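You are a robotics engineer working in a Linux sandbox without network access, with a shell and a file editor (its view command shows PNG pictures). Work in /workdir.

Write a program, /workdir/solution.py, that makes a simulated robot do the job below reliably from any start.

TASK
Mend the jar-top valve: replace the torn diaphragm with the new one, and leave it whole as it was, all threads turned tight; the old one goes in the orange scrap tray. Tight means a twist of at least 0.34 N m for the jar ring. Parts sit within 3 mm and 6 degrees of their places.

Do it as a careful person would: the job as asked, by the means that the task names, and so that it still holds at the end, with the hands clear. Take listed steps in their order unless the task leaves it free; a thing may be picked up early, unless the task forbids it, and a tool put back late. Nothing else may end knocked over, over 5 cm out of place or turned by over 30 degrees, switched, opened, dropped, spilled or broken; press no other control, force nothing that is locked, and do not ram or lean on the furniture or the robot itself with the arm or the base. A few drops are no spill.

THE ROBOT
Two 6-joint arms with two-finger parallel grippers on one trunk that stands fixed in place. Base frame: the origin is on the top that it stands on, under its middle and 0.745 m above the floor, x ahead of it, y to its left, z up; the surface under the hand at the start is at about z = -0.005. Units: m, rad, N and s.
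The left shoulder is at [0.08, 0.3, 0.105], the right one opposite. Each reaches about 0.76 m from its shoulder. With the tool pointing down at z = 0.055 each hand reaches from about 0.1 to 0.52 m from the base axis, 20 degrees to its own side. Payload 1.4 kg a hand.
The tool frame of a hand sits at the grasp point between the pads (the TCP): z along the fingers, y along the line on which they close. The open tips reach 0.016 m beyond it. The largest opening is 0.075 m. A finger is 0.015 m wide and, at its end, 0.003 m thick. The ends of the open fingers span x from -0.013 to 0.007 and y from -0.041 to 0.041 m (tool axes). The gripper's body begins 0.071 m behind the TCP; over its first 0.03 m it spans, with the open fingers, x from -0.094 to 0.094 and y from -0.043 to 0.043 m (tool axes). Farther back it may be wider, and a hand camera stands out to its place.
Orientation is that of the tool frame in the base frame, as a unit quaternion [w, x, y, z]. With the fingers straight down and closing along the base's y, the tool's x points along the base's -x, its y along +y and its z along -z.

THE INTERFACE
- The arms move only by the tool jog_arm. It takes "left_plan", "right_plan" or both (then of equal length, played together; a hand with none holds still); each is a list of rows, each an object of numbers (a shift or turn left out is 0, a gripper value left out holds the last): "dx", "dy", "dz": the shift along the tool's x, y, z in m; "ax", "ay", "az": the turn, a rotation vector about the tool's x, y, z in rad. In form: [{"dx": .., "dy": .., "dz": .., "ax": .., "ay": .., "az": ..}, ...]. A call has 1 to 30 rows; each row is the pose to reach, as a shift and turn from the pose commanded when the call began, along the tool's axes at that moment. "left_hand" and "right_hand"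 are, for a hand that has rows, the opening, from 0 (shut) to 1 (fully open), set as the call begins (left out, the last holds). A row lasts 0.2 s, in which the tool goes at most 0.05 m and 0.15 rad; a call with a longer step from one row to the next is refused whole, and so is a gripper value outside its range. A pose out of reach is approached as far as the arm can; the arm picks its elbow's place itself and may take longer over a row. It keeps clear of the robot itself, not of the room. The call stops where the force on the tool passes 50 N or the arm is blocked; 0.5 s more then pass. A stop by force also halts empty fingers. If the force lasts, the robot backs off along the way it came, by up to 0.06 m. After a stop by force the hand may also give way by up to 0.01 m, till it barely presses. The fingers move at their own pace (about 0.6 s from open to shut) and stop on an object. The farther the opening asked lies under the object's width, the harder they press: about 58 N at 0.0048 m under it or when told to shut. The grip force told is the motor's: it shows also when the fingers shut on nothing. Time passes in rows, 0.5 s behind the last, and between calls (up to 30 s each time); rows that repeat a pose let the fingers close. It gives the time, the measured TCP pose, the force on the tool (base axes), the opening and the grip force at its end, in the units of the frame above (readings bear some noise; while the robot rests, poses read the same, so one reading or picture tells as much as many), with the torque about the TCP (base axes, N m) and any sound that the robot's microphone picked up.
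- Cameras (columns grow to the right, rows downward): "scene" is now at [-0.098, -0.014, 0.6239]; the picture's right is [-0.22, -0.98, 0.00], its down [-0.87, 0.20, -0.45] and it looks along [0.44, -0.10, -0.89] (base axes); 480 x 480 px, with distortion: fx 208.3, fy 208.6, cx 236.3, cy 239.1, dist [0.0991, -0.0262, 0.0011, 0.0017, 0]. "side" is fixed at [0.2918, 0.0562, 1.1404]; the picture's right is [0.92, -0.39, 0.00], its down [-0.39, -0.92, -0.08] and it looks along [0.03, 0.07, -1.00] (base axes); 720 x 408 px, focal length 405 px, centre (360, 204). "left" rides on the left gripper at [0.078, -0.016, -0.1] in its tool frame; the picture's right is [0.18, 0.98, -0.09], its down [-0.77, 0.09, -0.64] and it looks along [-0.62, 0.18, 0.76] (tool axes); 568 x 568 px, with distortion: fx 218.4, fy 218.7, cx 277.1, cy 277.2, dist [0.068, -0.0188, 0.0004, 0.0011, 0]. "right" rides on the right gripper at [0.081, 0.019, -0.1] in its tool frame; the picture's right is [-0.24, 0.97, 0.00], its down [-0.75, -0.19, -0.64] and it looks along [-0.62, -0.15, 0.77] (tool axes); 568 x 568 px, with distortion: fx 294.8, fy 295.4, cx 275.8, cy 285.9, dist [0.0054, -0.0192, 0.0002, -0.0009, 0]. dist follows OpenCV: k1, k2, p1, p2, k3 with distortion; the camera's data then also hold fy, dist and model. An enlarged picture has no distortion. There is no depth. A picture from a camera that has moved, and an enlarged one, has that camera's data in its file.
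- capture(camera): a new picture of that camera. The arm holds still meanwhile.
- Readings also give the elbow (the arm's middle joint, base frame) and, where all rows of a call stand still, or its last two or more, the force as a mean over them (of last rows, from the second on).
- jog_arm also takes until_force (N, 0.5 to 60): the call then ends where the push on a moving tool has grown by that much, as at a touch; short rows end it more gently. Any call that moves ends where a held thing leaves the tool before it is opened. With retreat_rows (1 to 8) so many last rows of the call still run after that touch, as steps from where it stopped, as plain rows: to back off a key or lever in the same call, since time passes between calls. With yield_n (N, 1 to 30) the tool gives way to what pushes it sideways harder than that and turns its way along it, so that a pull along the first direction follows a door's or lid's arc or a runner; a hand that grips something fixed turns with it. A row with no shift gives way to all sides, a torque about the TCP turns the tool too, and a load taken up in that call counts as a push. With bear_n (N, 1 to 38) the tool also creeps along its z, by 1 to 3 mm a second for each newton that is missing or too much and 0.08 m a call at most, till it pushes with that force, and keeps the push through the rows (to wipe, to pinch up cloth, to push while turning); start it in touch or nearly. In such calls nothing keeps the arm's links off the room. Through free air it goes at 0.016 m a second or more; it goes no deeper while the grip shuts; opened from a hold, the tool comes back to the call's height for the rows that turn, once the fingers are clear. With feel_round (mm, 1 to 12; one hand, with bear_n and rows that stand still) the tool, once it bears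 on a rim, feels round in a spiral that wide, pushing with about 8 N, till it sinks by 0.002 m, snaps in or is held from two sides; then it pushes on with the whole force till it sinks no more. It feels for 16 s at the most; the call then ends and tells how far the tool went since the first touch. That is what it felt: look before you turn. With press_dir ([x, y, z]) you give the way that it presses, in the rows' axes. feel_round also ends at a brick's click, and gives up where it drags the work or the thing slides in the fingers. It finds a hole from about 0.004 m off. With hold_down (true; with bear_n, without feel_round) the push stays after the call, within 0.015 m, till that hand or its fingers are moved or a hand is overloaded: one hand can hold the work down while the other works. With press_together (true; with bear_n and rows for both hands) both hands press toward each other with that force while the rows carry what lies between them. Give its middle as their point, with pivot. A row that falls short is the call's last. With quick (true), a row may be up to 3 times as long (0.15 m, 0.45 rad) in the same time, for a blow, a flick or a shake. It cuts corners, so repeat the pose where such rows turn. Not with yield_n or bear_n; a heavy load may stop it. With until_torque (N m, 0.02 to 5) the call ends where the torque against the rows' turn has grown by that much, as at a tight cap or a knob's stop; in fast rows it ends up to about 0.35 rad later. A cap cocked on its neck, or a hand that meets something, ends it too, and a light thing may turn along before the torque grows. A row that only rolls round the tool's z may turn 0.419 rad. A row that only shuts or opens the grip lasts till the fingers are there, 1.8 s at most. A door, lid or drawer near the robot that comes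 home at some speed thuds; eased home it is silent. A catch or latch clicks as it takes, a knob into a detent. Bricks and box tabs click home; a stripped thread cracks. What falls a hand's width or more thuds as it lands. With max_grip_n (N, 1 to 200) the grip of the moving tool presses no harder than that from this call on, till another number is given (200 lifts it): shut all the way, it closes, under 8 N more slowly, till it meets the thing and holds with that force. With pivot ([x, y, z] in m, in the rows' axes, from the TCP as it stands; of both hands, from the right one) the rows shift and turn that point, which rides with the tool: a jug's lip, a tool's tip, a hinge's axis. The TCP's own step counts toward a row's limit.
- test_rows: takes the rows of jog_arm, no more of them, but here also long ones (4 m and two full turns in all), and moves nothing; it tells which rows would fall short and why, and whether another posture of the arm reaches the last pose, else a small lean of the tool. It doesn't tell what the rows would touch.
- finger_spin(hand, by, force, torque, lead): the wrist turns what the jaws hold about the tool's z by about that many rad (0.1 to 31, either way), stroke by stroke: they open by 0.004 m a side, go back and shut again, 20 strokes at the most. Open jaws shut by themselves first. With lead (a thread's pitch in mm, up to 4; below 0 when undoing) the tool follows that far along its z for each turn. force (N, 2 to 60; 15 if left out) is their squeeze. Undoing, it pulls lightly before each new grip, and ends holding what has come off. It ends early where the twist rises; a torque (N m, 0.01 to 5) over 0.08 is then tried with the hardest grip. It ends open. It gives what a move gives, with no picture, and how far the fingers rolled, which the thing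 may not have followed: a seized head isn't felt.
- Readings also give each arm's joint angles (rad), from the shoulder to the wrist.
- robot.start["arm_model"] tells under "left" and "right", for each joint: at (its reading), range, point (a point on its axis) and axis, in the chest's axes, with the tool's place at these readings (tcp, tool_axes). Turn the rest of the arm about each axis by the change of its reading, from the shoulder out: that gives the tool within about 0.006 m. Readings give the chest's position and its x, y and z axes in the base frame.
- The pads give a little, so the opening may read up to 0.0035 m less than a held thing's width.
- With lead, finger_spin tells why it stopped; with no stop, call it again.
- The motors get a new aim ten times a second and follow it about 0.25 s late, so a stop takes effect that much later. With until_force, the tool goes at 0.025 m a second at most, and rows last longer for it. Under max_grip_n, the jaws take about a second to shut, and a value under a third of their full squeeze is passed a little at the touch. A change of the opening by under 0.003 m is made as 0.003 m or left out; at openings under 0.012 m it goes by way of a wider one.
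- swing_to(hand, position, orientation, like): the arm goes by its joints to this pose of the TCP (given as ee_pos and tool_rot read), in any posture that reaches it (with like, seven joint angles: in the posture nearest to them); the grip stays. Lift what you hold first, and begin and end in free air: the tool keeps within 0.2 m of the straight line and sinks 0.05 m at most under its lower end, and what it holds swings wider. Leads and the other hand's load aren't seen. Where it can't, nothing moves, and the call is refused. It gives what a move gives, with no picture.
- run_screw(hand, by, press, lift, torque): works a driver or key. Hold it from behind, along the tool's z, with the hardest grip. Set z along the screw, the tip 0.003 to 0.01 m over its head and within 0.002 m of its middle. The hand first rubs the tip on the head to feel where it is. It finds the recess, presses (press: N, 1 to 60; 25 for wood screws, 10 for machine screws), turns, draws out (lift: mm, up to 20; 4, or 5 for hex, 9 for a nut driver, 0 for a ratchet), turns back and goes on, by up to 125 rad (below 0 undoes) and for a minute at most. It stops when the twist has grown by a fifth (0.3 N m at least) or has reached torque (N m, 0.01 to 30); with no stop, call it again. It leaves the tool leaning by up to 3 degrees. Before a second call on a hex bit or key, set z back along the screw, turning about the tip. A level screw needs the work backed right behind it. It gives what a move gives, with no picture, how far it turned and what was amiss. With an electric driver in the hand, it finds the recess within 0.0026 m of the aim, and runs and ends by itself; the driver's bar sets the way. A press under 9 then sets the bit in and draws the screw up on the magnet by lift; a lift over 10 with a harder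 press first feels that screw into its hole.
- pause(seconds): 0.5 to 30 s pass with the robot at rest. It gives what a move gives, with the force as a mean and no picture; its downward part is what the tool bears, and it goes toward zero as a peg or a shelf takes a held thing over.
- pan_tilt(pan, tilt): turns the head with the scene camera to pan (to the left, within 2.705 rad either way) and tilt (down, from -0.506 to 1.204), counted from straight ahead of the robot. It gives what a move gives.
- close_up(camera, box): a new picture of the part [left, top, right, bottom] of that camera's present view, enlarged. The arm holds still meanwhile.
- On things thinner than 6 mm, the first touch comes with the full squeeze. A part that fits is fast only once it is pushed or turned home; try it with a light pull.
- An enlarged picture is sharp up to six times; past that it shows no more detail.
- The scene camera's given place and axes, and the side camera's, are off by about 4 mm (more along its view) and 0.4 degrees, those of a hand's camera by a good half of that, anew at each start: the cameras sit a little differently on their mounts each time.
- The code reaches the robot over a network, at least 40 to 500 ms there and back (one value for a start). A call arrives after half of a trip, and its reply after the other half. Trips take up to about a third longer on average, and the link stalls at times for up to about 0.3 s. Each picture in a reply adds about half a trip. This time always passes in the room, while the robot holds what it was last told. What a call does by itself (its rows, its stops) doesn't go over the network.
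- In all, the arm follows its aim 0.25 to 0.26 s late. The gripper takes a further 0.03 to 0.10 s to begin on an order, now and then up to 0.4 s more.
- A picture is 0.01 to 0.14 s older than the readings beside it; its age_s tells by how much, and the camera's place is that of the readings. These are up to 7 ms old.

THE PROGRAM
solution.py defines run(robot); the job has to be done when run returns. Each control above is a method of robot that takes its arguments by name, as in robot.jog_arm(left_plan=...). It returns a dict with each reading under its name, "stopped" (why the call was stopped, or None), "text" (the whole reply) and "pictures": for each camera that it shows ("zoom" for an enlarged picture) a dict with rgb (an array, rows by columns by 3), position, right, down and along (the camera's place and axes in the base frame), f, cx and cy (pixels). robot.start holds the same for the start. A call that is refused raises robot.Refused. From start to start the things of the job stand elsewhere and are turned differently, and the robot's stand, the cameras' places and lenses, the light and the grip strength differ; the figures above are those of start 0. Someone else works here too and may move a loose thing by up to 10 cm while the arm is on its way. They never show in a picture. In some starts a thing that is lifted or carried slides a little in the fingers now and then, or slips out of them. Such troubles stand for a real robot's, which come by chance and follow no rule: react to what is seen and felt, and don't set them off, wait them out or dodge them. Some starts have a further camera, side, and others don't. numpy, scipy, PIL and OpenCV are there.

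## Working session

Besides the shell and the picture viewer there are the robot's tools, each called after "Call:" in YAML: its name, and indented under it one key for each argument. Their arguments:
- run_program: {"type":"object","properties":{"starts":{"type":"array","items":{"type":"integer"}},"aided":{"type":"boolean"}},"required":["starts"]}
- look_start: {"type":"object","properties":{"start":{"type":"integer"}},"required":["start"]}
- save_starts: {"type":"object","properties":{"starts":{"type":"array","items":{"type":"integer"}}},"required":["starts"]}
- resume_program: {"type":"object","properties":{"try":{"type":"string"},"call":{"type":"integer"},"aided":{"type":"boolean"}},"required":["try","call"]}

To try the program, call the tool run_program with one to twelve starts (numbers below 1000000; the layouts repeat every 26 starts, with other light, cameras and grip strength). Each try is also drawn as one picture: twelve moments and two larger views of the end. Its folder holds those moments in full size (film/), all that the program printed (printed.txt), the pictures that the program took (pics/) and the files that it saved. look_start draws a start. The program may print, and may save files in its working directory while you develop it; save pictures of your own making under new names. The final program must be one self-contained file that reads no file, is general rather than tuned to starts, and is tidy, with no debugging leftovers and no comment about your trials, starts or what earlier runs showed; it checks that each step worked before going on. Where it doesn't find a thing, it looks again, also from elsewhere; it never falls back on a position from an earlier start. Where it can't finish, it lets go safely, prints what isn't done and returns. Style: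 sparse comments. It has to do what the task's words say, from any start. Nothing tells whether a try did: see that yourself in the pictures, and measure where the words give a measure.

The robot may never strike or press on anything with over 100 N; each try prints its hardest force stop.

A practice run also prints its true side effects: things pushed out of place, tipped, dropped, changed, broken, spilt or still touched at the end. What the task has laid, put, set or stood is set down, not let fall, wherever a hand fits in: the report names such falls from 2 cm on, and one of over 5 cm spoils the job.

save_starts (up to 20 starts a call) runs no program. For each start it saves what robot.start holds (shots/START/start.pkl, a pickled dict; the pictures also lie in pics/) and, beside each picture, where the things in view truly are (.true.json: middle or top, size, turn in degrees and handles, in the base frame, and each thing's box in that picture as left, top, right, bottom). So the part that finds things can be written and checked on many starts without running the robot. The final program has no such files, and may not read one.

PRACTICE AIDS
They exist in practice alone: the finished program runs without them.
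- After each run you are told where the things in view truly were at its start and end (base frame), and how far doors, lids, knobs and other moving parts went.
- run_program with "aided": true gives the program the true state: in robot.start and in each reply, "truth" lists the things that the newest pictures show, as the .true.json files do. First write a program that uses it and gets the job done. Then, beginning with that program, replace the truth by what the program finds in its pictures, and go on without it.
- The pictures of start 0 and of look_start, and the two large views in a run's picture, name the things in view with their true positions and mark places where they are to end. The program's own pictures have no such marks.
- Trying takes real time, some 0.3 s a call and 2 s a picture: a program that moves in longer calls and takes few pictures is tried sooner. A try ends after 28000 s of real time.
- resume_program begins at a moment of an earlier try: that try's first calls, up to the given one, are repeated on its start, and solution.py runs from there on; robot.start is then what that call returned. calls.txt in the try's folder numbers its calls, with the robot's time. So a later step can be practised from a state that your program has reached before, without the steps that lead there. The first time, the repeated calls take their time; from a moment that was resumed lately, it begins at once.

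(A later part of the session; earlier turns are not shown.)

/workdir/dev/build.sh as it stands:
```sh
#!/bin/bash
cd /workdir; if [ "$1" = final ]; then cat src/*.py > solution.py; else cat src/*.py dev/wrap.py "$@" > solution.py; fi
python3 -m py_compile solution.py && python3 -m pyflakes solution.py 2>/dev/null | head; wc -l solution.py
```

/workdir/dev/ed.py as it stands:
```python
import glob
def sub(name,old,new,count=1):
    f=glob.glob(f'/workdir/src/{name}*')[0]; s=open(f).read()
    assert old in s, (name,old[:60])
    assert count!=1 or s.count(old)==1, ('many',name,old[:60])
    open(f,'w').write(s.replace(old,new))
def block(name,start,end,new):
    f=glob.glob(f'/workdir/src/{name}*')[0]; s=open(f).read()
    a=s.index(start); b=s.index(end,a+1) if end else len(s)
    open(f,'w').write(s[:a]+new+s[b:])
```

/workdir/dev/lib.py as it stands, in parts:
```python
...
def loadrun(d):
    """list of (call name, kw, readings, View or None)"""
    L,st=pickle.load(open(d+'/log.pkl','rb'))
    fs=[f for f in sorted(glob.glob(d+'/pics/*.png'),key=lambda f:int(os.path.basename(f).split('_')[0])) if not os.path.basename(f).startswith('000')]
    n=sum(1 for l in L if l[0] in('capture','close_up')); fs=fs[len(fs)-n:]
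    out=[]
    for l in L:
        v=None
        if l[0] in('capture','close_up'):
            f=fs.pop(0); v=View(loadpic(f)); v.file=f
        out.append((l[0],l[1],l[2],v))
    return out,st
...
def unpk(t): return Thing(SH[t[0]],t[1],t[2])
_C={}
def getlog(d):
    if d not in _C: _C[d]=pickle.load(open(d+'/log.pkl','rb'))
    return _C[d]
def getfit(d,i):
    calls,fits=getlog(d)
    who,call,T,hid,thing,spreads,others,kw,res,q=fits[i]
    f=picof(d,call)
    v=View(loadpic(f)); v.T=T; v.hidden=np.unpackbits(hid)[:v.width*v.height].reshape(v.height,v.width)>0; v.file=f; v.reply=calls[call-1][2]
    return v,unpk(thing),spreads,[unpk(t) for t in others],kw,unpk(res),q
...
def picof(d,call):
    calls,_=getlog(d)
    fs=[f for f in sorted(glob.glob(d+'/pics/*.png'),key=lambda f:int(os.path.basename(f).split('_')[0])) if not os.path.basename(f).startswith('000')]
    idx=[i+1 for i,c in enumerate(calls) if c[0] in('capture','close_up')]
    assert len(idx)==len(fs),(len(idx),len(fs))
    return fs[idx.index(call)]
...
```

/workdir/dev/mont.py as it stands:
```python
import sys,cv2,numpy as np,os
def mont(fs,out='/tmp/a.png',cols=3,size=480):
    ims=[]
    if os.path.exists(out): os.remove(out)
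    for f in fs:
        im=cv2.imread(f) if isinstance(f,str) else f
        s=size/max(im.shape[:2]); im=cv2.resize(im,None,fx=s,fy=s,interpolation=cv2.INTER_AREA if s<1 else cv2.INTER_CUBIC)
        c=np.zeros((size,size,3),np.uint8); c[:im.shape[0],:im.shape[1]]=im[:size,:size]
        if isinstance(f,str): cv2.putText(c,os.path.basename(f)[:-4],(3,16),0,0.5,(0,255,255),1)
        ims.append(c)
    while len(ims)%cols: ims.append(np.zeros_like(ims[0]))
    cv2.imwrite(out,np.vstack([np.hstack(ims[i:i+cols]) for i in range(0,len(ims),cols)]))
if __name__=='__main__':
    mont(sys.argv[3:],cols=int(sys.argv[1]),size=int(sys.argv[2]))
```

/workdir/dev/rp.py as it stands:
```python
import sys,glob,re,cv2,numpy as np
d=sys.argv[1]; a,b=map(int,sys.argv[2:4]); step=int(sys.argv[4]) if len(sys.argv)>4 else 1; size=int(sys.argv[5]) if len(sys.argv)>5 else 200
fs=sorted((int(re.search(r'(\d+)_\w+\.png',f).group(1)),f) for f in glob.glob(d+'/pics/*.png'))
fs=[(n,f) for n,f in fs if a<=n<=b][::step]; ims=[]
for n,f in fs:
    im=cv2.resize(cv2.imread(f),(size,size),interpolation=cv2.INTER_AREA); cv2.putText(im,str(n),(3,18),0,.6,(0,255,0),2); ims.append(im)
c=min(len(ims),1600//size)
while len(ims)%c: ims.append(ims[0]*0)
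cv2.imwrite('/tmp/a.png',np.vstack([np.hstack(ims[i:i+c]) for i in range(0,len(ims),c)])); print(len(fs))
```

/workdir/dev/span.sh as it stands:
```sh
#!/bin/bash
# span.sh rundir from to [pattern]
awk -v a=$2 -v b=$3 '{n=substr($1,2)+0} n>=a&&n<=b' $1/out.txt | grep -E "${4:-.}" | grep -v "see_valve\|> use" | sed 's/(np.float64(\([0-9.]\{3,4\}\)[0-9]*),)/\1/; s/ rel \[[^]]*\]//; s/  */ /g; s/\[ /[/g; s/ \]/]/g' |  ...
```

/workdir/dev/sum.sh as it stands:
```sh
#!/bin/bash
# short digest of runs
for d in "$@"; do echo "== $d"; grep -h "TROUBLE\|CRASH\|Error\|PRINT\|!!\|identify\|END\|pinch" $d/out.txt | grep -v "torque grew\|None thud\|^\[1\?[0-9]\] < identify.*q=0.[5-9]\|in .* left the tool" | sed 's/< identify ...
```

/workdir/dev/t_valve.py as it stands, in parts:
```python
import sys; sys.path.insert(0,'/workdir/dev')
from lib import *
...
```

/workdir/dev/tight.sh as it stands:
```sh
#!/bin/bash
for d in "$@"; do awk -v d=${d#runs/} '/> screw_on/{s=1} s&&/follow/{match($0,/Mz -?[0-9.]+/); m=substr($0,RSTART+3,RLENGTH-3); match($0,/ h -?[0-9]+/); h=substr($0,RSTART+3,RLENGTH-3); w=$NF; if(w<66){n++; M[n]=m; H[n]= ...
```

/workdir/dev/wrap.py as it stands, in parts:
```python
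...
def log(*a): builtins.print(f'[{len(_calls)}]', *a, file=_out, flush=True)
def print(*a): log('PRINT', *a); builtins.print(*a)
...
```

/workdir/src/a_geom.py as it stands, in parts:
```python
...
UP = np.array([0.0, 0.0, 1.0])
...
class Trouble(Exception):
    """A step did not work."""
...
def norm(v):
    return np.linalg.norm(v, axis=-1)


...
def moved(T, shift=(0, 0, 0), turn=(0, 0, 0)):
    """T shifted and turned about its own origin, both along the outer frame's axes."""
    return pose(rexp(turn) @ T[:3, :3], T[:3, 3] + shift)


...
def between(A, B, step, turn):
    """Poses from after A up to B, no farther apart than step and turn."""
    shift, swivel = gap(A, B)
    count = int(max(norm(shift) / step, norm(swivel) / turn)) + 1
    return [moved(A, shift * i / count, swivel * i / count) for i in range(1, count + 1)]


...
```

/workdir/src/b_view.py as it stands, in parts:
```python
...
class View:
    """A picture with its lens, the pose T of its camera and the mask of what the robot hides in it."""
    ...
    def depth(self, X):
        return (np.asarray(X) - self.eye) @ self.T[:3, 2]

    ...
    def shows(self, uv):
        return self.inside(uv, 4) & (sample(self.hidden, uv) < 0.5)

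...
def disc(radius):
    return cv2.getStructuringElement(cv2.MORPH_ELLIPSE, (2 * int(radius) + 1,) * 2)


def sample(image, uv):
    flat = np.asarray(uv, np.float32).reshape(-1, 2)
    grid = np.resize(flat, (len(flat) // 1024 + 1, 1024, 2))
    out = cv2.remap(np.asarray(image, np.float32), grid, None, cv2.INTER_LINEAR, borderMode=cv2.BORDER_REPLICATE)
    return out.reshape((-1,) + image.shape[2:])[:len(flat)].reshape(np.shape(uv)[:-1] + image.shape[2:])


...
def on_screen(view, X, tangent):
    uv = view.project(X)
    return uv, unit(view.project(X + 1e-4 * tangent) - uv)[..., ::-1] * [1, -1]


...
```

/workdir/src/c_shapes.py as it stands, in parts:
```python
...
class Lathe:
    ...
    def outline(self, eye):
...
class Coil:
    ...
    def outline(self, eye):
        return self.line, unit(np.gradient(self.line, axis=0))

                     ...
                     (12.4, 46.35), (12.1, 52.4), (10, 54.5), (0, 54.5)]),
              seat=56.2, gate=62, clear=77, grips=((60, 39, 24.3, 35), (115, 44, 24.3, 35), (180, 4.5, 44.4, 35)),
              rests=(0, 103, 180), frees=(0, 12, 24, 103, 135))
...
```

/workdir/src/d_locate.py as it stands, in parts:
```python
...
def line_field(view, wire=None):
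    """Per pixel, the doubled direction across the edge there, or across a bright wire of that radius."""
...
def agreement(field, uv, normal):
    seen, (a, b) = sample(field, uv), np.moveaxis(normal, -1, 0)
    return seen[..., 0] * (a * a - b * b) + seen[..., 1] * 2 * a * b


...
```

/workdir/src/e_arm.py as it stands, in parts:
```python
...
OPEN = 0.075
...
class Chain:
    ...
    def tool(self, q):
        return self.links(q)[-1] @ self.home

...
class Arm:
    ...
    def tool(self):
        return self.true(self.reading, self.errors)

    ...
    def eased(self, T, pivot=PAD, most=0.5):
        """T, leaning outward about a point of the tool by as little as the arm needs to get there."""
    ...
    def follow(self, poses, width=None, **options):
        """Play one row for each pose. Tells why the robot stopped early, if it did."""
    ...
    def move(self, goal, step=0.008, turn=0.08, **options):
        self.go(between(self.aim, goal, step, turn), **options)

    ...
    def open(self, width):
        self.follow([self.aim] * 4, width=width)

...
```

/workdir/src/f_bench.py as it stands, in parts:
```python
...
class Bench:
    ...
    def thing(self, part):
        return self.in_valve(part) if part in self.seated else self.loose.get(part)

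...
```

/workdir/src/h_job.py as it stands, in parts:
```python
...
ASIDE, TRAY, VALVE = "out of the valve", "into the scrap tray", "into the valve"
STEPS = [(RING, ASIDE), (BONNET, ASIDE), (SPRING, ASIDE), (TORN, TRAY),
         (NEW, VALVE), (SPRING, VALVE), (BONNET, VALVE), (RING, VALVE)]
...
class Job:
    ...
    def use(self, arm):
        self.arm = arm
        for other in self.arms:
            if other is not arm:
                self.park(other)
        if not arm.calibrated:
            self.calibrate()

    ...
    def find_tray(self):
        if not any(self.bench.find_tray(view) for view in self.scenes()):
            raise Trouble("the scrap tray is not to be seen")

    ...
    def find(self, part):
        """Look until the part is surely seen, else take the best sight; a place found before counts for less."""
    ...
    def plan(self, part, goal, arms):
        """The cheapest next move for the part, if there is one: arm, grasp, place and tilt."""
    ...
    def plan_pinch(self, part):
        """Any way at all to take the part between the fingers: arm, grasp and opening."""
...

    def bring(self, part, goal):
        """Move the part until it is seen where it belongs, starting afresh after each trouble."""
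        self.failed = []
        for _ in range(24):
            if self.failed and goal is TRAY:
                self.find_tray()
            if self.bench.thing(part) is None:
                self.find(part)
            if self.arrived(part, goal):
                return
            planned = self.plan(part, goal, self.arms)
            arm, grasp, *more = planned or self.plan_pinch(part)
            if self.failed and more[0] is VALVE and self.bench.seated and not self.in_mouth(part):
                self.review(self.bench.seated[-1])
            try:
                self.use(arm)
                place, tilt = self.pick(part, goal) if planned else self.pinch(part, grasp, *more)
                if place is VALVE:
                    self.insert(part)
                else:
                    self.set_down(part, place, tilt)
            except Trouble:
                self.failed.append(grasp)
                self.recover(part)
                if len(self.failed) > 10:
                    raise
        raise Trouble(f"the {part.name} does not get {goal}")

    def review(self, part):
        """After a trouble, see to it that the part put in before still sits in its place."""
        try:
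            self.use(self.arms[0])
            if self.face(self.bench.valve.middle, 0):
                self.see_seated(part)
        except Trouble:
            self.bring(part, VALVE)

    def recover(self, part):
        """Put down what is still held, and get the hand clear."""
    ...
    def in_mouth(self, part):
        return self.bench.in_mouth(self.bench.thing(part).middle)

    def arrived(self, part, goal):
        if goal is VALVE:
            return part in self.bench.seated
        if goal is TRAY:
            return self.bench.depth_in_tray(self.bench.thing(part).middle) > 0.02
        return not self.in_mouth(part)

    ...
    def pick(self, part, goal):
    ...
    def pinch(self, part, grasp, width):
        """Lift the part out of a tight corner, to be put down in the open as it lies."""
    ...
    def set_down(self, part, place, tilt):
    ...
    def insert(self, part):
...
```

```bash
cd /workdir && grep -E "TROUBLE|!!" runs/030*/out.txt | cut -c6-150; dev/tight.sh runs/030* | cut -c1-140; grep -h END runs/030*/out.txt | tr '\n' ' '; echo; for d in runs/030*; do grep "see_load" $d/out.txt | grep -E "q=0\.[3-9]" | awk -v d=$d '{match($0,/ d \[[^]]*\]/); s=substr($0,RSTART+4,RLENGTH-5); n=split(s,a," "); if (a[3]<-2.5||a[3]>2.5) print d,$0}' | cut -c6-120; done
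```

```text
030_start1001/out.txt:[230] TROUBLE in pick the spring is not where it was
030_start1002/out.txt:[403] !! jog_arm stopped in row 11 (left hand): the torque grew by the amount asked; the commanded pose is now the measured
030_start1005/out.txt:[219] TROUBLE in pick the spring is not where it was
030_start1005/out.txt:[225] TROUBLE in pinch the spring is not where it was
030_start1008/out.txt:[296] TROUBLE in pick the jar ring is not where it was
030_start1001 0.37@-39 0.38@-41 0.38@-42 0.35@-44 0.45@-45 0.55@-45 0.85@-45 0.02@-45 low [ 0. 0.8 49.2]
030_start1002 0.35@8 0.35@6 0.38@5 0.49@3 0.42@2 0.61@2 0.89@1 0.07@2 low [ 0. 0.8 49.3]
030_start1003 0.47@-47 0.46@-48 0.45@-50 0.49@-51 0.39@-53 0.62@-53 0.82@-53 0.17@-53 low [ 0.5 0.5 49.4]
030_start1004 0.39@-14 0.39@-15 0.36@-16 0.39@-18 0.48@-20 0.58@-20 0.9@-20 0.07@-19 low [ 0.1 1. 49.4]
030_start1005 -0.05@13 0.13@11 0.2@7 0.19@4 0.28@-1 0.64@-3 0.71@-3 0.12@-3 low [-0. 0.8 49.2]
030_start1006 0.5@-26 0.56@-27 0.47@-29 0.49@-30 0.56@-32 0.52@-33 0.81@-34 0.08@-33 low [ 0.2 0.5 49.3]
030_start1007 0.38@26 0.43@24 0.39@23 0.44@21 0.39@20 0.72@20 0.85@20 0.04@20 low [-0.1 0.7 49.5]
030_start1008 0.44@-4 0.47@-5 0.46@-7 0.59@-8 0.45@-10 0.67@-11 0.85@-11 0.02@-10 low [-0.1 1. 49.1]
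030_start1009 0.19@-15 0.22@-19 0.29@-23 0.31@-27 0.29@-28 0.83@-30 1.04@-30 0.22@-29 low [ 0. 0.7 49.3]
030_start2345 0.4@-43 0.38@-44 0.44@-46 0.39@-47 0.43@-48 0.67@-48 0.85@-49 0.05@-48 low [-0.1 0.8 49.4]
030_start74 0.42@-38 0.38@-39 0.42@-41 0.41@-42 0.52@-43 0.66@-43 0.88@-43 0.06@-43 low [ 0.4 1.2 48.1]
030_start91234 -0.01@16 0.2@14 0.28@11 0.3@7 0.29@3 0.62@0 0.73@0 0.08@1 low [-0.1 0.7 49.1]
[452] END time 748.9 cpu 65 [487] END time 849.1 cpu 62 [408] END time 609.9 cpu 56 [389] END time 588.6 cpu 50 [439] END time 654.9 cpu 73 [420] END time 595.7 cpu 61 [472] END time 723.0 cpu 59 [446] END time 636.0 cpu 60 [433] END time 619.2 cpu 59 [442] END time 708.7 cpu 61 [466] END time 705.1 cpu 59 [414] END time 624.5 cpu 54 
030_start1004 [84]   fit#38 see_load ring q=0.33 d [-0.2  0.6 -4.1] dt 0.2 rel [-134.3    0.6   34.8] low [  -2.  -
030_start1004 [84]   fit#39 see_load ring q=0.32 d [-0.2  0.5 -4.1] dt 0.4 rel [-134.3    0.5   34.7] low [  -1.9 -
030_start1004 [168]   fit#80 see_load dia q=0.48 d [ 0.3  0.1 -4.2] dt 0.5 rel [  24.4 -296.4   34.3] low [296.2  2
030_start1004 [168]   fit#81 see_load dia q=0.49 d [ 0.3  0.1 -4.2] dt 0.6 rel [  24.4 -296.4   34.3] low [296.2  2
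030_start2345 [295]   fit#164 see_load bonnet q=0.57 d [-0.5  0.1 -3.3] dt 0.3 rel [  2.1   1.9 130.5] low [-2.2  0
030_start2345 [295]   fit#165 see_load bonnet q=0.57 d [-0.5  0.1 -3.3] dt 0.3 rel [  2.1   1.9 130.5] low [-2.2  0
030_start91234 [153]   fit#75 see_load dia q=0.53 d [ 0.1 -0.1 -3.7] dt 0.1 rel [ -51.8 -137.1   34.4] low [155.1 -
030_start91234 [153]   fit#76 see_load dia q=0.53 d [ 0.1 -0.1 -3.7] dt 0.1 rel [ -51.8 -137.1   34.3] low [155.1 -
```

```bash
cd /workdir && for d in $(grep -l "DROPPED torn" runs/02*/out.txt); do echo $d; grep -B3 -A400 "DROPPED torn" $d | awk '/> bring new/{exit} NR<=2||/TROUBLE|> pick|> pinch|> set_down|identify/' | cut -c1-110 | tail -9; done 2>&1 | tail -70
```

```text
runs/023_start13/out.txt
[380] < identify torn diaphragm [288.8  30.5  20.9] lean 89 q=0.23 (12.7s)
[381] < identify torn diaphragm [204.6  39.1  20.5] lean 110 q=0.25 (12.4s)
[382] < identify torn diaphragm [276.8  20.2  21.9] lean 91 q=0.23 (12.8s)
[384] > pick torn diaphragm into the scrap tray
[387] TROUBLE in pick the hand does not get at the torn diaphragm
[389] > pinch torn diaphragm  
[391] TROUBLE in pinch an arm fell short
[393] > pinch torn diaphragm  
[395] TROUBLE in pinch an arm fell short
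runs/024_start1/out.txt
[177] < follow l at [235.9  39.4  77. ] h -48 lean 0 err [0.2 1.5 1.1] [-0.2 -0.2 -0.1] F [ 0.9 -1.5  0.3] Mz 
[178] < follow l at [200.2  -3.   62.1] h -55 lean 0 err [0.7 0.5 1.5] [-0.1  0.  -0. ] F [-2.1  6.  -0.7] Mz 
[179] TROUBLE DROPPED torn diaphragm into the scrap tray
[179] TROUBLE in set_down left the tool
[183] < identify torn diaphragm [ 35.8 -14.7  13.6] lean 142 q=0.00 (7.4s)
[184] < identify torn diaphragm [217.4  52.   13.6] lean 12 q=0.58 (2.3s)
[198] > pick torn diaphragm into the scrap tray
[210] > set_down torn diaphragm into the scrap tray 
runs/024_start3/out.txt
[141] < follow l at [249.8  51.7  76. ] h -44 lean 0 err [ 0.1  2.  -1. ] [ 0.1  0.1 -0.1] F [-4.3  5.4 -1.7] 
[142] < follow l at [235.   12.9  53.5] h -44 lean 0 err [-0.4  1.9  0.5] [-0.   0.2 -0.1] F [-0.7 -0.7 -0.7] 
[143] TROUBLE DROPPED torn diaphragm into the scrap tray
[143] TROUBLE in set_down left the tool
[147] < identify torn diaphragm [283.3  45.5  13.2] lean 52 q=0.45 (7.7s)
[161] > pick torn diaphragm into the scrap tray
[171] > set_down torn diaphragm into the scrap tray 
runs/027_start21/out.txt
[173] < identify torn diaphragm [ 350.1 -290.7    7.9] lean 144 q=0.00 (10.0s)
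[174] < identify torn diaphragm [ 581.3 -299.4   12. ] lean 51 q=0.00 (8.1s)
[175] < identify torn diaphragm [284.7 616.8   9.6] lean 109 q=0.00 (8.8s)
[176] < identify torn diaphragm [208.3  68.9  11.5] lean 136 q=0.00 (8.6s)
[177] < identify torn diaphragm [ 472.2 -525.3   15.5] lean 68 q=0.00 (8.7s)
[178] < identify torn diaphragm [368.6   5.1  11. ] lean 54 q=0.00 (9.0s)
[179] < identify torn diaphragm [255.5 -55.2   8.3] lean 6 q=0.56 (3.0s)
[179] > pick torn diaphragm into the scrap tray
[196] > set_down torn diaphragm into the scrap tray 
runs/027_start25/out.txt
[199] < follow l at [319.5   0.3  71. ] h 2 lean 0 err [0.4 1.6 1.1] [ 0.1 -0.1  0.1] F [ 0.6 -0.3  0.7] Mz -0
[200] TROUBLE DROPPED torn diaphragm into the scrap tray
[200] TROUBLE in set_down left the tool
[207] < identify torn diaphragm [ 91.3 384.1   5.1] lean 147 q=0.00 (10.4s)
[208] < identify torn diaphragm [429.4 139.9   4.6] lean 1 q=0.19 (9.1s)
[209] < identify torn diaphragm [279.7 182.8  10.1] lean 139 q=0.00 (9.6s)
[212] < identify torn diaphragm [337.4 -19.4   4.9] lean 143 q=0.61 (2.3s)
[224] > pick torn diaphragm into the scrap tray
[237] > set_down torn diaphragm into the scrap tray 
```

```bash
cd /workdir && cat > /tmp/e.py <<'E'
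import sys; sys.path.insert(0,'/workdir/dev')
from ed import *
sub('c','((60, 39, 24.3, 35)','((60, 36, 24.3, 35)')
block('h','    def bring(self, part, goal):','    def review','''    def bring(self, part, goal):
        """Move the part until it is seen where it belongs, starting afresh after each trouble."""
        self.failed, fallen = [], False
        for _ in range(24):
            if self.failed and goal is TRAY:
                self.find_tray()
            if self.bench.thing(part) is None:
                self.find(part)
            # What has only fallen into the tray is taken up and set down properly.
            if self.arrived(part, goal) and not (fallen and goal is TRAY and self.plan(part, goal, self.arms)):
                return
            planned = self.plan(part, goal, self.arms)
            arm, grasp, *more = planned or self.plan_pinch(part)
            if self.failed and more[0] is VALVE and self.bench.seated and not self.in_mouth(part):
                self.review(self.bench.seated[-1])
            try:
                self.use(arm)
                place, tilt = self.pick(part, goal) if planned else self.pinch(part, grasp, *more)
                if place is VALVE:
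                    self.insert(part)
                else:
                    self.set_down(part, place, tilt)
                fallen = False
            except Trouble:
                self.failed.append(grasp)
                self.recover(part)
                fallen = len(self.failed) < 5
                if len(self.failed) > 10:
                    raise
        raise Trouble(f"the {part.name} does not get {goal}")

''')
E
python3 /tmp/e.py; cat > dev/x_drop3.py <<'E'

_rng = np.random.default_rng()
_todo = {STEPS[i]: _rng.choice(['lift', 'end']) for i in _rng.choice([0, 1, 2, 4, 5, 6, 7], 2, replace=False)}
if _rng.random() < 0.5: _todo[STEPS[3]] = 'tray'
_bring, _rise, _align, _see_tray = Job.bring, Job.rise, Job.align, Job.see_tray
def _b(self, part, goal): _state['step'] = (part, goal); return _bring(self, part, goal)
def _drop(self, poses):
    how = _todo.pop(_state['step']); arm = self.arm
    arm.follow(poses, width=min(arm.width + 0.012, OPEN))
    if arm.tool[2, 3] < 0.2: arm.follow([arm.eased(T) for T in between(arm.aim, moved(arm.aim, 0.015 * UP), .006, .1)])
    log('TROUBLE DROPPED', _state['step'][0].name, _state['step'][1], how); raise Trouble('left the tool')
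def _r(self, height):
    how = _todo.get(_state.get('step'))
    if self.load is not None and (how == 'lift' or how == 'end' and _state['step'][1] is ASIDE):
        _rise(self, height * _rng.uniform(0.3, 1) + 0.02 * _rng.random() * (_state['step'][1] is VALVE)); _drop(self, [self.arm.aim] * 3)
    return _rise(self, height)
def _a(self, part, *a):
    if _todo.get(_state['step']) == 'end':
        self.arm.move(moved(self.arm.aim, _rng.normal(size=3) * [.008, .008, 0])); _drop(self, [self.arm.aim] * 3)
    return _align(self, part, *a)
def _s(self):
    if _todo.get(_state['step']) == 'tray': _rise(self, 0.02); _drop(self, [self.arm.aim] * 3)
    return _see_tray(self)
Job.bring, Job.rise, Job.align, Job.see_tray = _b, _r, _a, _s
E
dev/build.sh dev/x_drop3.py
```

```text
1905 solution.py
```

Call:
run_program:
  starts: [1,2,3,5,6,8,9,10,11,14]
  aided: true

```text
start 1: the program ran to its end; ended at 1421 s after 621 calls; force stops 0; side effects: none; picture: runs/031_start1/film.png
truly, at the start (base frame, m): new diaphragm middle [0.0, 0.089, 0.002], turned 96.0 degrees; valve bonnet middle [0.28, 0.121, 0.07], turned -98.0 degrees; jar ring middle [0.28, 0.121, 0.049], turned 61.0 degrees; orange scrap tray top [0.241, -0.178, -0.006], turned -81.0 degrees; scrap tray middle [0.241, -0.178, 0.005], turned -81.0 degrees; leaflet middle [0.485, 0.024, 0.13], turned -96.0 degrees
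truly, at the end (base frame, m): new diaphragm middle [0.28, 0.121, 0.047], turned -82.0 degrees; valve bonnet middle [0.28, 0.121, 0.07], turned -98.0 degrees; jar ring middle [0.28, 0.121, 0.048], turned -107.0 degrees; torn diaphragm middle [0.24, -0.179, 0.006], turned 157.0 degrees; orange scrap tray top [0.241, -0.178, -0.006], turned -81.0 degrees; scrap tray middle [0.241, -0.178, 0.005], turned -81.0 degrees; leaflet middle [0.485, 0.024, 0.13], turned -96.0 degrees

start 2: the program ran to its end; ended at 969 s after 527 calls; force stops 0; side effects: none; picture: runs/031_start2/film.png
truly, at the start (base frame, m): new diaphragm middle [0.593, -0.22, 0.006], turned 0.0 degrees; valve bonnet middle [0.294, 0.145, 0.073], turned -86.0 degrees; jar ring middle [0.294, 0.145, 0.052], turned -86.0 degrees; orange scrap tray top [0.306, -0.111, -0.002], turned -2.0 degrees; scrap tray middle [0.306, -0.111, 0.009], turned -2.0 degrees; leaflet middle [0.609, 0.126, 0.125], turned -89.0 degrees
truly, at the end (base frame, m): new diaphragm middle [0.294, 0.144, 0.051], turned 108.0 degrees; valve bonnet middle [0.294, 0.145, 0.073], turned -88.0 degrees; jar ring middle [0.294, 0.145, 0.052], turned -52.0 degrees; torn diaphragm middle [0.306, -0.112, 0.01], turned -72.0 degrees; orange scrap tray top [0.306, -0.111, -0.002], turned -2.0 degrees; scrap tray middle [0.306, -0.111, 0.009], turned -2.0 degrees; leaflet middle [0.609, 0.126, 0.125], turned -89.0 degrees

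start 3: the program ran to its end; ended at 1005 s after 567 calls; force stops 0; side effects: none; picture: runs/031_start3/film.png
truly, at the start (base frame, m): new diaphragm middle [0.187, 0.171, 0.008], turned -179.0 degrees; valve bonnet middle [0.257, 0.141, 0.077], turned -82.0 degrees; jar ring middle [0.257, 0.141, 0.055], turned -82.0 degrees; orange scrap tray top [0.322, -0.169, 0.0], turned -74.0 degrees; leaflet middle [0.528, 0.172, 0.13], turned -90.0 degrees; scrap tray middle [0.322, -0.169, 0.01], turned -74.0 degrees
truly, at the end (base frame, m): new diaphragm middle [0.256, 0.142, 0.054], turned 177.0 degrees; valve bonnet middle [0.257, 0.142, 0.077], turned -82.0 degrees; jar ring middle [0.257, 0.141, 0.055], turned -41.0 degrees; torn diaphragm middle [0.318, -0.172, 0.012], turned -173.0 degrees; orange scrap tray top [0.322, -0.169, 0.0], turned -74.0 degrees; scrap tray middle [0.322, -0.169, 0.01], turned -74.0 degrees; leaflet middle [0.528, 0.172, 0.13], turned -90.0 degrees

start 5: the program ran to its end; ended at 1748 s after 453 calls; force stops 0; side effects: none; picture: runs/031_start5/film.png
truly, at the start (base frame, m): new diaphragm middle [0.021, -0.113, 0.004], turned -123.0 degrees; valve bonnet middle [0.318, 0.089, 0.077], turned -123.0 degrees; jar ring middle [0.318, 0.089, 0.054], turned -123.0 degrees; orange scrap tray top [0.162, -0.192, -0.004], turned -134.0 degrees; scrap tray middle [0.162, -0.192, 0.006], turned -134.0 degrees; leaflet middle [0.541, 0.036, 0.132], turned -123.0 degrees
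truly, at the end (base frame, m): new diaphragm middle [0.317, 0.09, 0.053], turned -138.0 degrees; valve spring middle [0.411, 0.084, 0.001], turned 70.0 degrees; valve bonnet middle [0.278, 0.201, 0.02], turned -123.0 degrees; jar ring middle [0.201, 0.152, 0.002], turned 102.0 degrees; torn diaphragm middle [0.164, -0.192, 0.008], turned 178.0 degrees; orange scrap tray top [0.162, -0.192, -0.004], turned -134.0 degrees; scrap tray middle [0.162, -0.192, 0.006], turned -134.0 degrees; leaflet middle [0.541, 0.036, 0.132], turned -123.0 degrees
Stopped: no hand gets at the spring where it lies. Not done: spring into the valve; bonnet into the valve; jar ring into the valve.

start 6: the program ran to its end; ended at 685 s after 463 calls; force stops 0; side effects: none; picture: runs/031_start6/film.png
truly, at the start (base frame, m): new diaphragm middle [0.179, 0.189, 0.012], turned -99.0 degrees; valve bonnet middle [0.293, 0.078, 0.087], turned -79.0 degrees; jar ring middle [0.293, 0.078, 0.065], turned 96.0 degrees; orange scrap tray top [0.366, -0.232, 0.003], turned -82.0 degrees; scrap tray middle [0.366, -0.232, 0.014], turned -82.0 degrees; leaflet middle [0.596, 0.242, 0.143], turned -80.0 degrees
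truly, at the end (base frame, m): new diaphragm middle [0.292, 0.079, 0.062], turned -38.0 degrees; valve bonnet middle [0.292, 0.079, 0.087], turned -78.0 degrees; jar ring middle [0.293, 0.078, 0.063], turned -66.0 degrees; torn diaphragm middle [0.364, -0.234, 0.016], turned -123.0 degrees; orange scrap tray top [0.366, -0.232, 0.003], turned -82.0 degrees; scrap tray middle [0.366, -0.232, 0.014], turned -82.0 degrees; leaflet middle [0.596, 0.242, 0.143], turned -80.0 degrees

start 8: the program ran to its end; ended at 925 s after 515 calls; force stops 0; side effects: none; picture: runs/031_start8/film.png
truly, at the start (base frame, m): new diaphragm middle [0.443, 0.168, 0.006], turned 92.0 degrees; valve bonnet middle [0.352, 0.21, 0.075], turned -96.0 degrees; jar ring middle [0.352, 0.21, 0.054], turned 74.0 degrees; orange scrap tray top [0.326, -0.121, -0.001], turned -98.0 degrees; scrap tray middle [0.326, -0.121, 0.009], turned -98.0 degrees; leaflet middle [0.708, 0.203, 0.133], turned -94.0 degrees
truly, at the end (base frame, m): new diaphragm middle [0.352, 0.21, 0.052], turned 92.0 degrees; valve bonnet middle [0.352, 0.21, 0.075], turned -97.0 degrees; jar ring middle [0.352, 0.21, 0.053], turned -139.0 degrees; torn diaphragm middle [0.326, -0.12, 0.01], turned -97.0 degrees; orange scrap tray top [0.326, -0.121, -0.001], turned -98.0 degrees; scrap tray middle [0.326, -0.121, 0.009], turned -98.0 degrees

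start 9: the program ran to its end; ended at 759 s after 524 calls; force stops 0; side effects: none; picture: runs/031_start9/film.png
truly, at the start (base frame, m): new diaphragm middle [0.068, 0.132, 0.009], turned 49.0 degrees; valve bonnet middle [0.312, 0.147, 0.08], turned -92.0 degrees; jar ring middle [0.312, 0.147, 0.059], turned 95.0 degrees; orange scrap tray top [0.3, -0.144, 0.001], turned -79.0 degrees; scrap tray middle [0.3, -0.144, 0.012], turned -79.0 degrees; leaflet middle [0.616, 0.065, 0.129], turned -80.0 degrees
truly, at the end (base frame, m): new diaphragm middle [0.311, 0.147, 0.056], turned 79.0 degrees; valve bonnet middle [0.311, 0.148, 0.08], turned -93.0 degrees; jar ring middle [0.312, 0.147, 0.057], turned -57.0 degrees; torn diaphragm middle [0.301, -0.146, 0.013], turned -92.0 degrees; orange scrap tray top [0.3, -0.144, 0.001], turned -79.0 degrees; scrap tray middle [0.3, -0.144, 0.012], turned -79.0 degrees

start 10: the program ran to its end; ended at 820 s after 451 calls; force stops 0; side effects: none; picture: runs/031_start10/film.png
truly, at the start (base frame, m): new diaphragm middle [0.083, -0.038, 0.008], turned -94.0 degrees; valve bonnet middle [0.268, 0.263, 0.081], turned -88.0 degrees; jar ring middle [0.268, 0.263, 0.059], turned 99.0 degrees; orange scrap tray top [0.293, -0.018, 0.0], turned -78.0 degrees; leaflet middle [0.597, 0.264, 0.129], turned -91.0 degrees; scrap tray middle [0.293, -0.018, 0.01], turned -78.0 degrees
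truly, at the end (base frame, m): new diaphragm middle [0.269, 0.263, 0.056], turned -19.0 degrees; valve bonnet middle [0.268, 0.263, 0.081], turned -89.0 degrees; jar ring middle [0.268, 0.263, 0.058], turned -144.0 degrees; torn diaphragm middle [0.295, -0.021, 0.012], turned -132.0 degrees; orange scrap tray top [0.292, -0.018, 0.0], turned -78.0 degrees; scrap tray middle [0.292, -0.018, 0.01], turned -78.0 degrees; leaflet middle [0.597, 0.264, 0.129], turned -91.0 degrees

start 11: the program ran to its end; ended at 956 s after 259 calls; force stops 0; side effects: none; picture: runs/031_start11/film.png
truly, at the start (base frame, m): new diaphragm middle [0.418, -0.147, 0.004], turned -94.0 degrees; valve bonnet middle [0.242, 0.22, 0.072], turned -90.0 degrees; jar ring middle [0.242, 0.22, 0.051], turned -90.0 degrees; orange scrap tray top [0.257, -0.108, -0.003], turned -92.0 degrees; leaflet middle [0.498, 0.139, 0.135], turned -78.0 degrees; scrap tray middle [0.257, -0.108, 0.008], turned -92.0 degrees
truly, at the end (base frame, m): new diaphragm middle [0.418, -0.147, 0.004], turned -94.0 degrees; valve spring middle [0.223, 0.427, 0.003], turned -90.0 degrees; valve bonnet middle [0.119, 0.115, 0.019], turned -88.0 degrees; jar ring middle [0.243, 0.071, 0.003], turned -95.0 degrees; torn diaphragm middle [0.259, -0.108, 0.008], turned -120.0 degrees; orange scrap tray top [0.257, -0.108, -0.003], turned -92.0 degrees; scrap tray middle [0.257, -0.108, 0.008], turned -92.0 degrees; leaflet middle [0.498, 0.139, 0.135], turned -78.0 degrees
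Stopped: the torn diaphragm is not to be seen. Not done: torn diaphragm into the scrap tray; new diaphragm into the valve; spring into the valve; bonnet into the valve; jar ring into the valve.

start 14: the program ran to its end; ended at 913 s after 595 calls; force stops 0; side effects: none; picture: runs/031_start14/film.png
truly, at the start (base frame, m): new diaphragm middle [0.283, -0.348, 0.007], turned -148.0 degrees; valve bonnet middle [0.302, 0.137, 0.08], turned -85.0 degrees; jar ring middle [0.302, 0.137, 0.057], turned -85.0 degrees; orange scrap tray top [0.346, -0.161, -0.002], turned -81.0 degrees; scrap tray middle [0.346, -0.161, 0.008], turned -81.0 degrees; leaflet middle [0.495, 0.27, 0.12], turned -76.0 degrees
truly, at the end (base frame, m): new diaphragm middle [0.302, 0.138, 0.056], turned -27.0 degrees; valve bonnet middle [0.302, 0.137, 0.08], turned -141.0 degrees; jar ring middle [0.302, 0.137, 0.057], turned -54.0 degrees; torn diaphragm middle [0.342, -0.163, 0.01], turned 154.0 degrees; orange scrap tray top [0.346, -0.161, -0.002], turned -81.0 degrees; scrap tray middle [0.346, -0.161, 0.008], turned -81.0 degrees; leaflet middle [0.5, 0.273, 0.12], turned -74.0 degrees
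```

```bash
cd /workdir && for s in 5 11 1; do dev/sum.sh runs/031_start$s | cut -c1-110 | head -32; done; grep -h DROPPED runs/031*/out.txt | cut -d' ' -f4- | sort | uniq -c
```

```text
== runs/031_start5
[74] TROUBLE DROPPED jar ring out of the valve lift
[78] id [344 55 27] lean 66 q=0.17 (8.8s)
(+10) [292] TROUBLE DROPPED spring into the valve end
[296] id [406 86 4] lean 90 q=0.53 (3.9s)
[308] TROUBLE in pick the spring is not where it was
[316] id [ 156 -253 7] lean 36 q=0.23 (13.9s)
(+4) [321] id [ 18 200 7] lean 69 q=0.43 (13.4s)
(+1) [323] id [ 333 -460 7. ] lean 64 q=0.41 (13.4s)
(+5) [332] id [405 86 4] lean 90 q=0.57 (4.0s)
[347] TROUBLE in pick the spring is not where it was
[355] id [ 155 -252 9] lean 36 q=0.22 (13.9s)
(+3) [359] id [ 18 200 7. ] lean 69 q=0.41 (14.5s)
(+7) [370] id [405 86 4] lean 90 q=0.60 (3.4s)
[379] TROUBLE in pick the spring is not where it was
[387] id [ 156 -253 7] lean 36 q=0.22 (13.4s)
(+4) [392] id [ 19 203 6] lean 70 q=0.42 (13.2s)
(+5) [398] id [ 330 -457 9] lean 60 q=0.41 (12.5s)
(+3) [405] id [405 86 4] lean 90 q=0.58 (3.1s)
(+3) [414] id [261 550 9] lean 52 q=0.41 (11.9s)
(+8) [427] id [404 85. 4] lean 90 q=0.55 (3.1s)
(+9) [441] id [ 18 200 7] lean 69 q=0.40 (14.0s)
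(+5) [450] id [408 86 4] lean 80 q=0.41 (13.3s)
[451] id [ 17 -25 4] lean 80 q=0.48 (3.5s)
[451] TROUBLE in bring no hand gets at the spring where it lies
[451] PRINT Stopped: no hand gets at the spring where it lies. Not done: spring into the valve; bonnet into th
[453] END time 1747 cpu 1058
== runs/031_start11
[107] TROUBLE DROPPED bonnet out of the valve lift
[111] id [169 410 20] lean 53 q=0.01 (9.9s)
(+10) [127] id [241 219 74] lean 0 q=0.58 (2.7s)
[190] TROUBLE DROPPED torn diaphragm into the scrap tray tray
[197] id [118 402 -1] lean 135 q=0.00 (8.7s)
(+43) [258] TROUBLE in find the torn diaphragm is not to be seen
[258] PRINT Stopped: the torn diaphragm is not to be seen. Not done: torn diaphragm into the scrap tray; new d
[259] END time 956 cpu 480
== runs/031_start1
[11] id [ 1. 84 6] lean 1 q=0.49 (2.1s)
[131] TROUBLE DROPPED spring out of the valve end
[135] id [323 45 4] lean 87 q=0.33 (14.7s)
(+4) [147] id [278 116 58. ] lean 2 q=0.51 (3.3s)
[300] TROUBLE DROPPED spring into the valve end
[304] id [155. 120. 5] lean 84 q=0.52 (2.6s)
[304] > pinch spring 
[313] TROUBLE in pinch the fingers do not hold the spring
[321] id [ 292 -222 6] lean 15 q=0.11 (13.3s)
(+6) [331] id [291 114 56] lean 70 q=0.51 (2.9s)
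[332] id [315 103 4] lean 76 q=0.51 (2.7s)
[332] > pinch spring 
[334] TROUBLE in pinch the spring is not where it was
[342] id [ 292 -224 4] lean 16 q=0.10 (13.7s)
(+4) [347] id [321 135 6] lean 72 q=0.50 (11.1s)
[350] TROUBLE in pick the spring is not where it was
[358] id [ 292 -223. 6] lean 39 q=0.13 (14.2s)
(+3) [362] id [321 135 6] lean 72 q=0.49 (10.7s)
(+1) [367] id [285 125 59] lean 68 q=0.53 (13.5s)
[390] TROUBLE in set_down the spring is not seen in the fingers
[621] END time 1421 cpu 428
      1 bonnet into the valve end
      2 bonnet into the valve lift
      2 bonnet out of the valve lift
      3 jar ring into the valve lift
      1 jar ring out of the valve lift
      1 new diaphragm into the valve end
      1 new diaphragm into the valve lift
      3 spring into the valve end
      2 spring into the valve lift
      3 spring out of the valve end
      4 torn diaphragm into the scrap tray tray
```

```bash
cd /workdir && python3 dev/rp.py runs/031_start5 293 311 1 260; cp /tmp/a.png /tmp/c.png;  python3 dev/rp.py runs/031_start11 191 204 1 260; python3 -c "
import cv2,numpy as np
a=[cv2.imread(f'/tmp/{n}.png') for n in 'ca']
cv2.imwrite('/tmp/a.png',np.vstack([np.pad(x,((0,0),(0,1600-x.shape[1]),(0,0))) for x in a]))"; dev/span.sh runs/031_start5 296 308 'fit|TROUBLE|plan' | cut -c1-170; grep identify runs/031_start11/out.txt | awk '$4=="torn"' | grep -E "\[ ?2[4-7][0-9]\.[0-9 ]* +-(9|1[01])[0-9]" | cut -c1-100
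```

```text
7
2
[296] < plan right h -20 lean 34 [166. 84. -5.] 1.57 
[298] < plan right h -20 lean 34 [166. 84. -5.] 1.57 
[301] fit#947 see_part spring q=0.77 d [-2.7 1.1 -0.1] dt 0.3 low [-43. 67.8 9.4] lean 89.4 ERR [-0.8 0.4 0.8] tilt 90
[301] fit#948 see_part spring q=0.78 d [-2.9 1.1 0.] dt 0.5 low [-42.9 67.6 9.6] lean 89.9 ERR [-1. 0.4 0.9] tilt 90
[308] fit#949 see_part spring q=0.00 d [0. 0. 0.] dt 0.0 low [-43. 67.8 9.7] lean 90.0 ERR [-0.8 0.4 1.] tilt 90
[308] fit#950 see_part spring q=0.00 d [0. 0. 0.] dt 0.0 low [-43. 67.8 9.7] lean 90.0 ERR [-0.8 0.4 1.] tilt 90
[308] TROUBLE in pick the spring is not where it was
[214] < identify torn diaphragm [ 254.5 -104.    12.1] lean 1 q=0.27 (8.7s)
```

View /tmp/a.png

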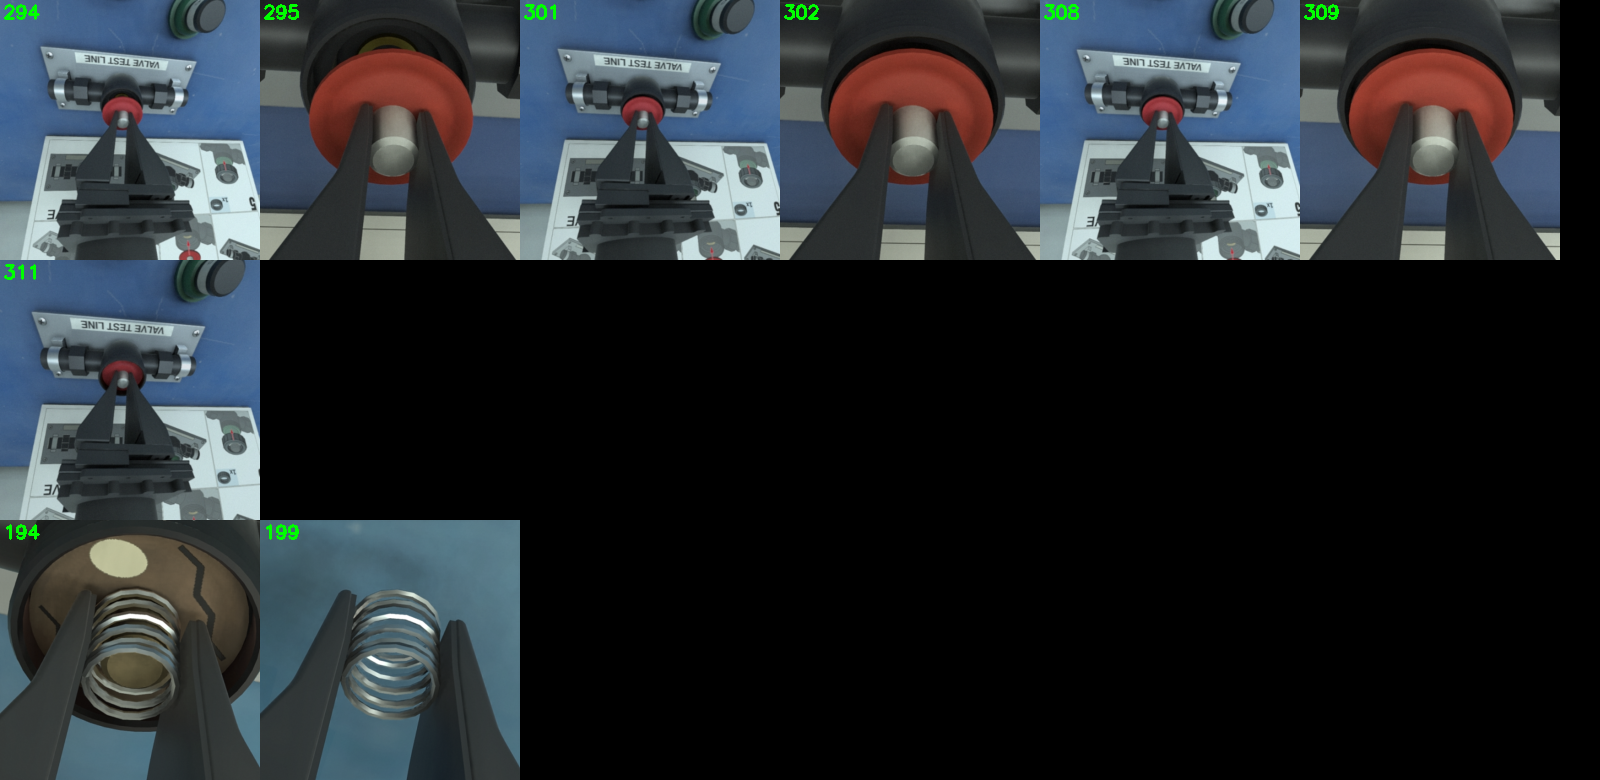

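```bash
cd /workdir/dev && cat > pk.py <<'E'
import sys; sys.path.insert(0,'/workdir/dev')
from lib import *
ims=[]
for a in sys.argv[1:]:
    if not a.isdigit(): d='/workdir/runs/'+a; calls,_=getlog(d); continue
    i=int(a)
    if calls[i-1][0] in('capture','close_up'):
        im=cv2.resize(cv2.imread(picof(d,i)),(400,400)); cv2.putText(im,str(i),(3,28),0,1,(0,255,0),2); ims.append(im)
mont(ims,cols=min(5,len(ims)),size=300)
E
python3 pk.py 031_start5 296 301 308 321 323 451 031_start11 193 194 195 196 213 214
```

```text
(no output)
```

View /tmp/a.png

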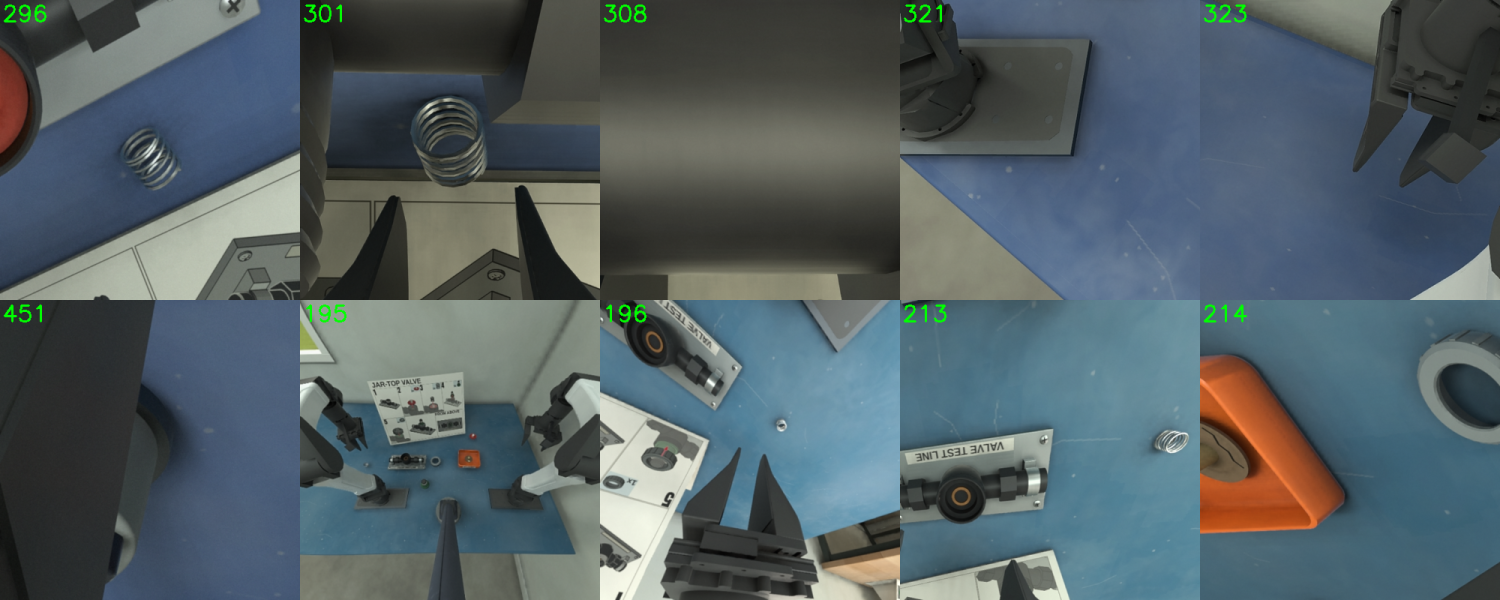

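```bash
cd /workdir/dev && cat > t_coil.py <<'E'
import sys; sys.path.insert(0,'/workdir/dev')
from lib import *
data=[]
for d in sorted(glob.glob('/workdir/runs/02[347]*')+glob.glob('/workdir/runs/031*')):
    try: calls,fits=getlog(d)
    except Exception: continue
    by={}
    for i,f in enumerate(fits):
        if f[0]=='identify' and f[4][0]=='spring' and not f[7].get('roughly'): by.setdefault(f[1],[]).append(i)
    for c,ii in by.items():
        i=max(ii,key=lambda i:fits[i][9])
        if fits[i][9]*.85<0.27: continue
        v,g,s,o,kw,res,q=getfit(d,i)
        ts=[t for t in v.reply.get('truth') or [] if 'spring' in t['name']]
        pos=bool(ts) and norm((np.array(ts[0]['centre'])-res.middle)[:2])<0.016
        v.rgb=v.rgb.astype(np.uint8); v.reply=None
        data.append((d[-12:],c,pos,q*.85,v.__dict__,fits[i][8],fits[i][6]))
    import lib; lib._C.clear()
pickle.dump(data,open('/tmp/coil.pkl','wb')); print(len(data),sum(x[2] for x in data))
E
python3 t_coil.py; cat > t_coil2.py <<'E'
import sys; sys.path.insert(0,'/workdir/dev')
from lib import *
F={}
for d,c,pos,q,vd,res,o in pickle.load(open('/tmp/coil.pkl','rb')):
    view=View.__new__(View); view.__dict__=vd; view.rgb=np.float32(view.rgb); thing=unpk(res); others=[unpk(t) for t in o]
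    X,tangent,seen=thing.outline(view.eye,others); uv,normal=on_screen(view,X,tangent); seen&=view.shows(uv)
    px=view.f[0]*thing.scale/view.depth(thing.middle)
    a=agreement(line_field(view,thing.shape.wire*px),uv,normal)
    busy=sample(cv2.dilate(norm(line_field(view)),disc(0.8*px+1)),uv)
    spots=np.round(uv[seen]/px/2); keep=np.flatnonzero(seen)[np.unique(spots,axis=0,return_index=True)[1]]
    f=dict(q=q,seen=seen.mean(),mean=(a*seen).mean(),uniq=a[keep].mean(),p25=np.percentile(a[seen],25),busy=busy[keep].mean(),busy20=np.percentile(busy[keep],20),qb=q*min(1,(busy*seen).mean()/.6))
    for k,x in f.items(): F.setdefault(k,[[],[]])[int(pos)].append(x)
for k,(n,p) in F.items(): print(k,'neg',np.percentile(n,[10,50,75,90,97,100]),'pos',np.percentile(p,[0,5,10,25,50,90]),'auc',round((np.array(p)[:,None]>np.array(n)).mean(),3))
E
python3 t_coil2.py
```

```text
268 99/workdir/dev/t_coil2.py:11: RuntimeWarning: Mean of empty slice.
  f=dict(q=q,seen=seen.mean(),mean=(a*seen).mean(),uniq=a[keep].mean(),p25=np.percentile(a[seen],25),busy=busy[keep].mean(),busy20=np.percentile(busy[keep],20),qb=q*min(1,(busy*seen).mean()/.6))
numpy/_core/_methods.py:144: RuntimeWarning: invalid value encountered in scalar divide
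  ret = ret.dtype.type(ret / rcount)
Traceback (most recent call last):
  File "/workdir/dev/t_coil2.py", line 11, in <module>
    f=dict(q=q,seen=seen.mean(),mean=(a*seen).mean(),uniq=a[keep].mean(),p25=np.percentile(a[seen],25),busy=busy[keep].mean(),busy20=np.percentile(busy[keep],20),qb=q*min(1,(busy*seen).mean()/.6))
                                                                             ~~~~~~~~~~~~~^^^^^^^^^^^^
IndexError: index -1 is out of bounds for axis 0 with size 0
```

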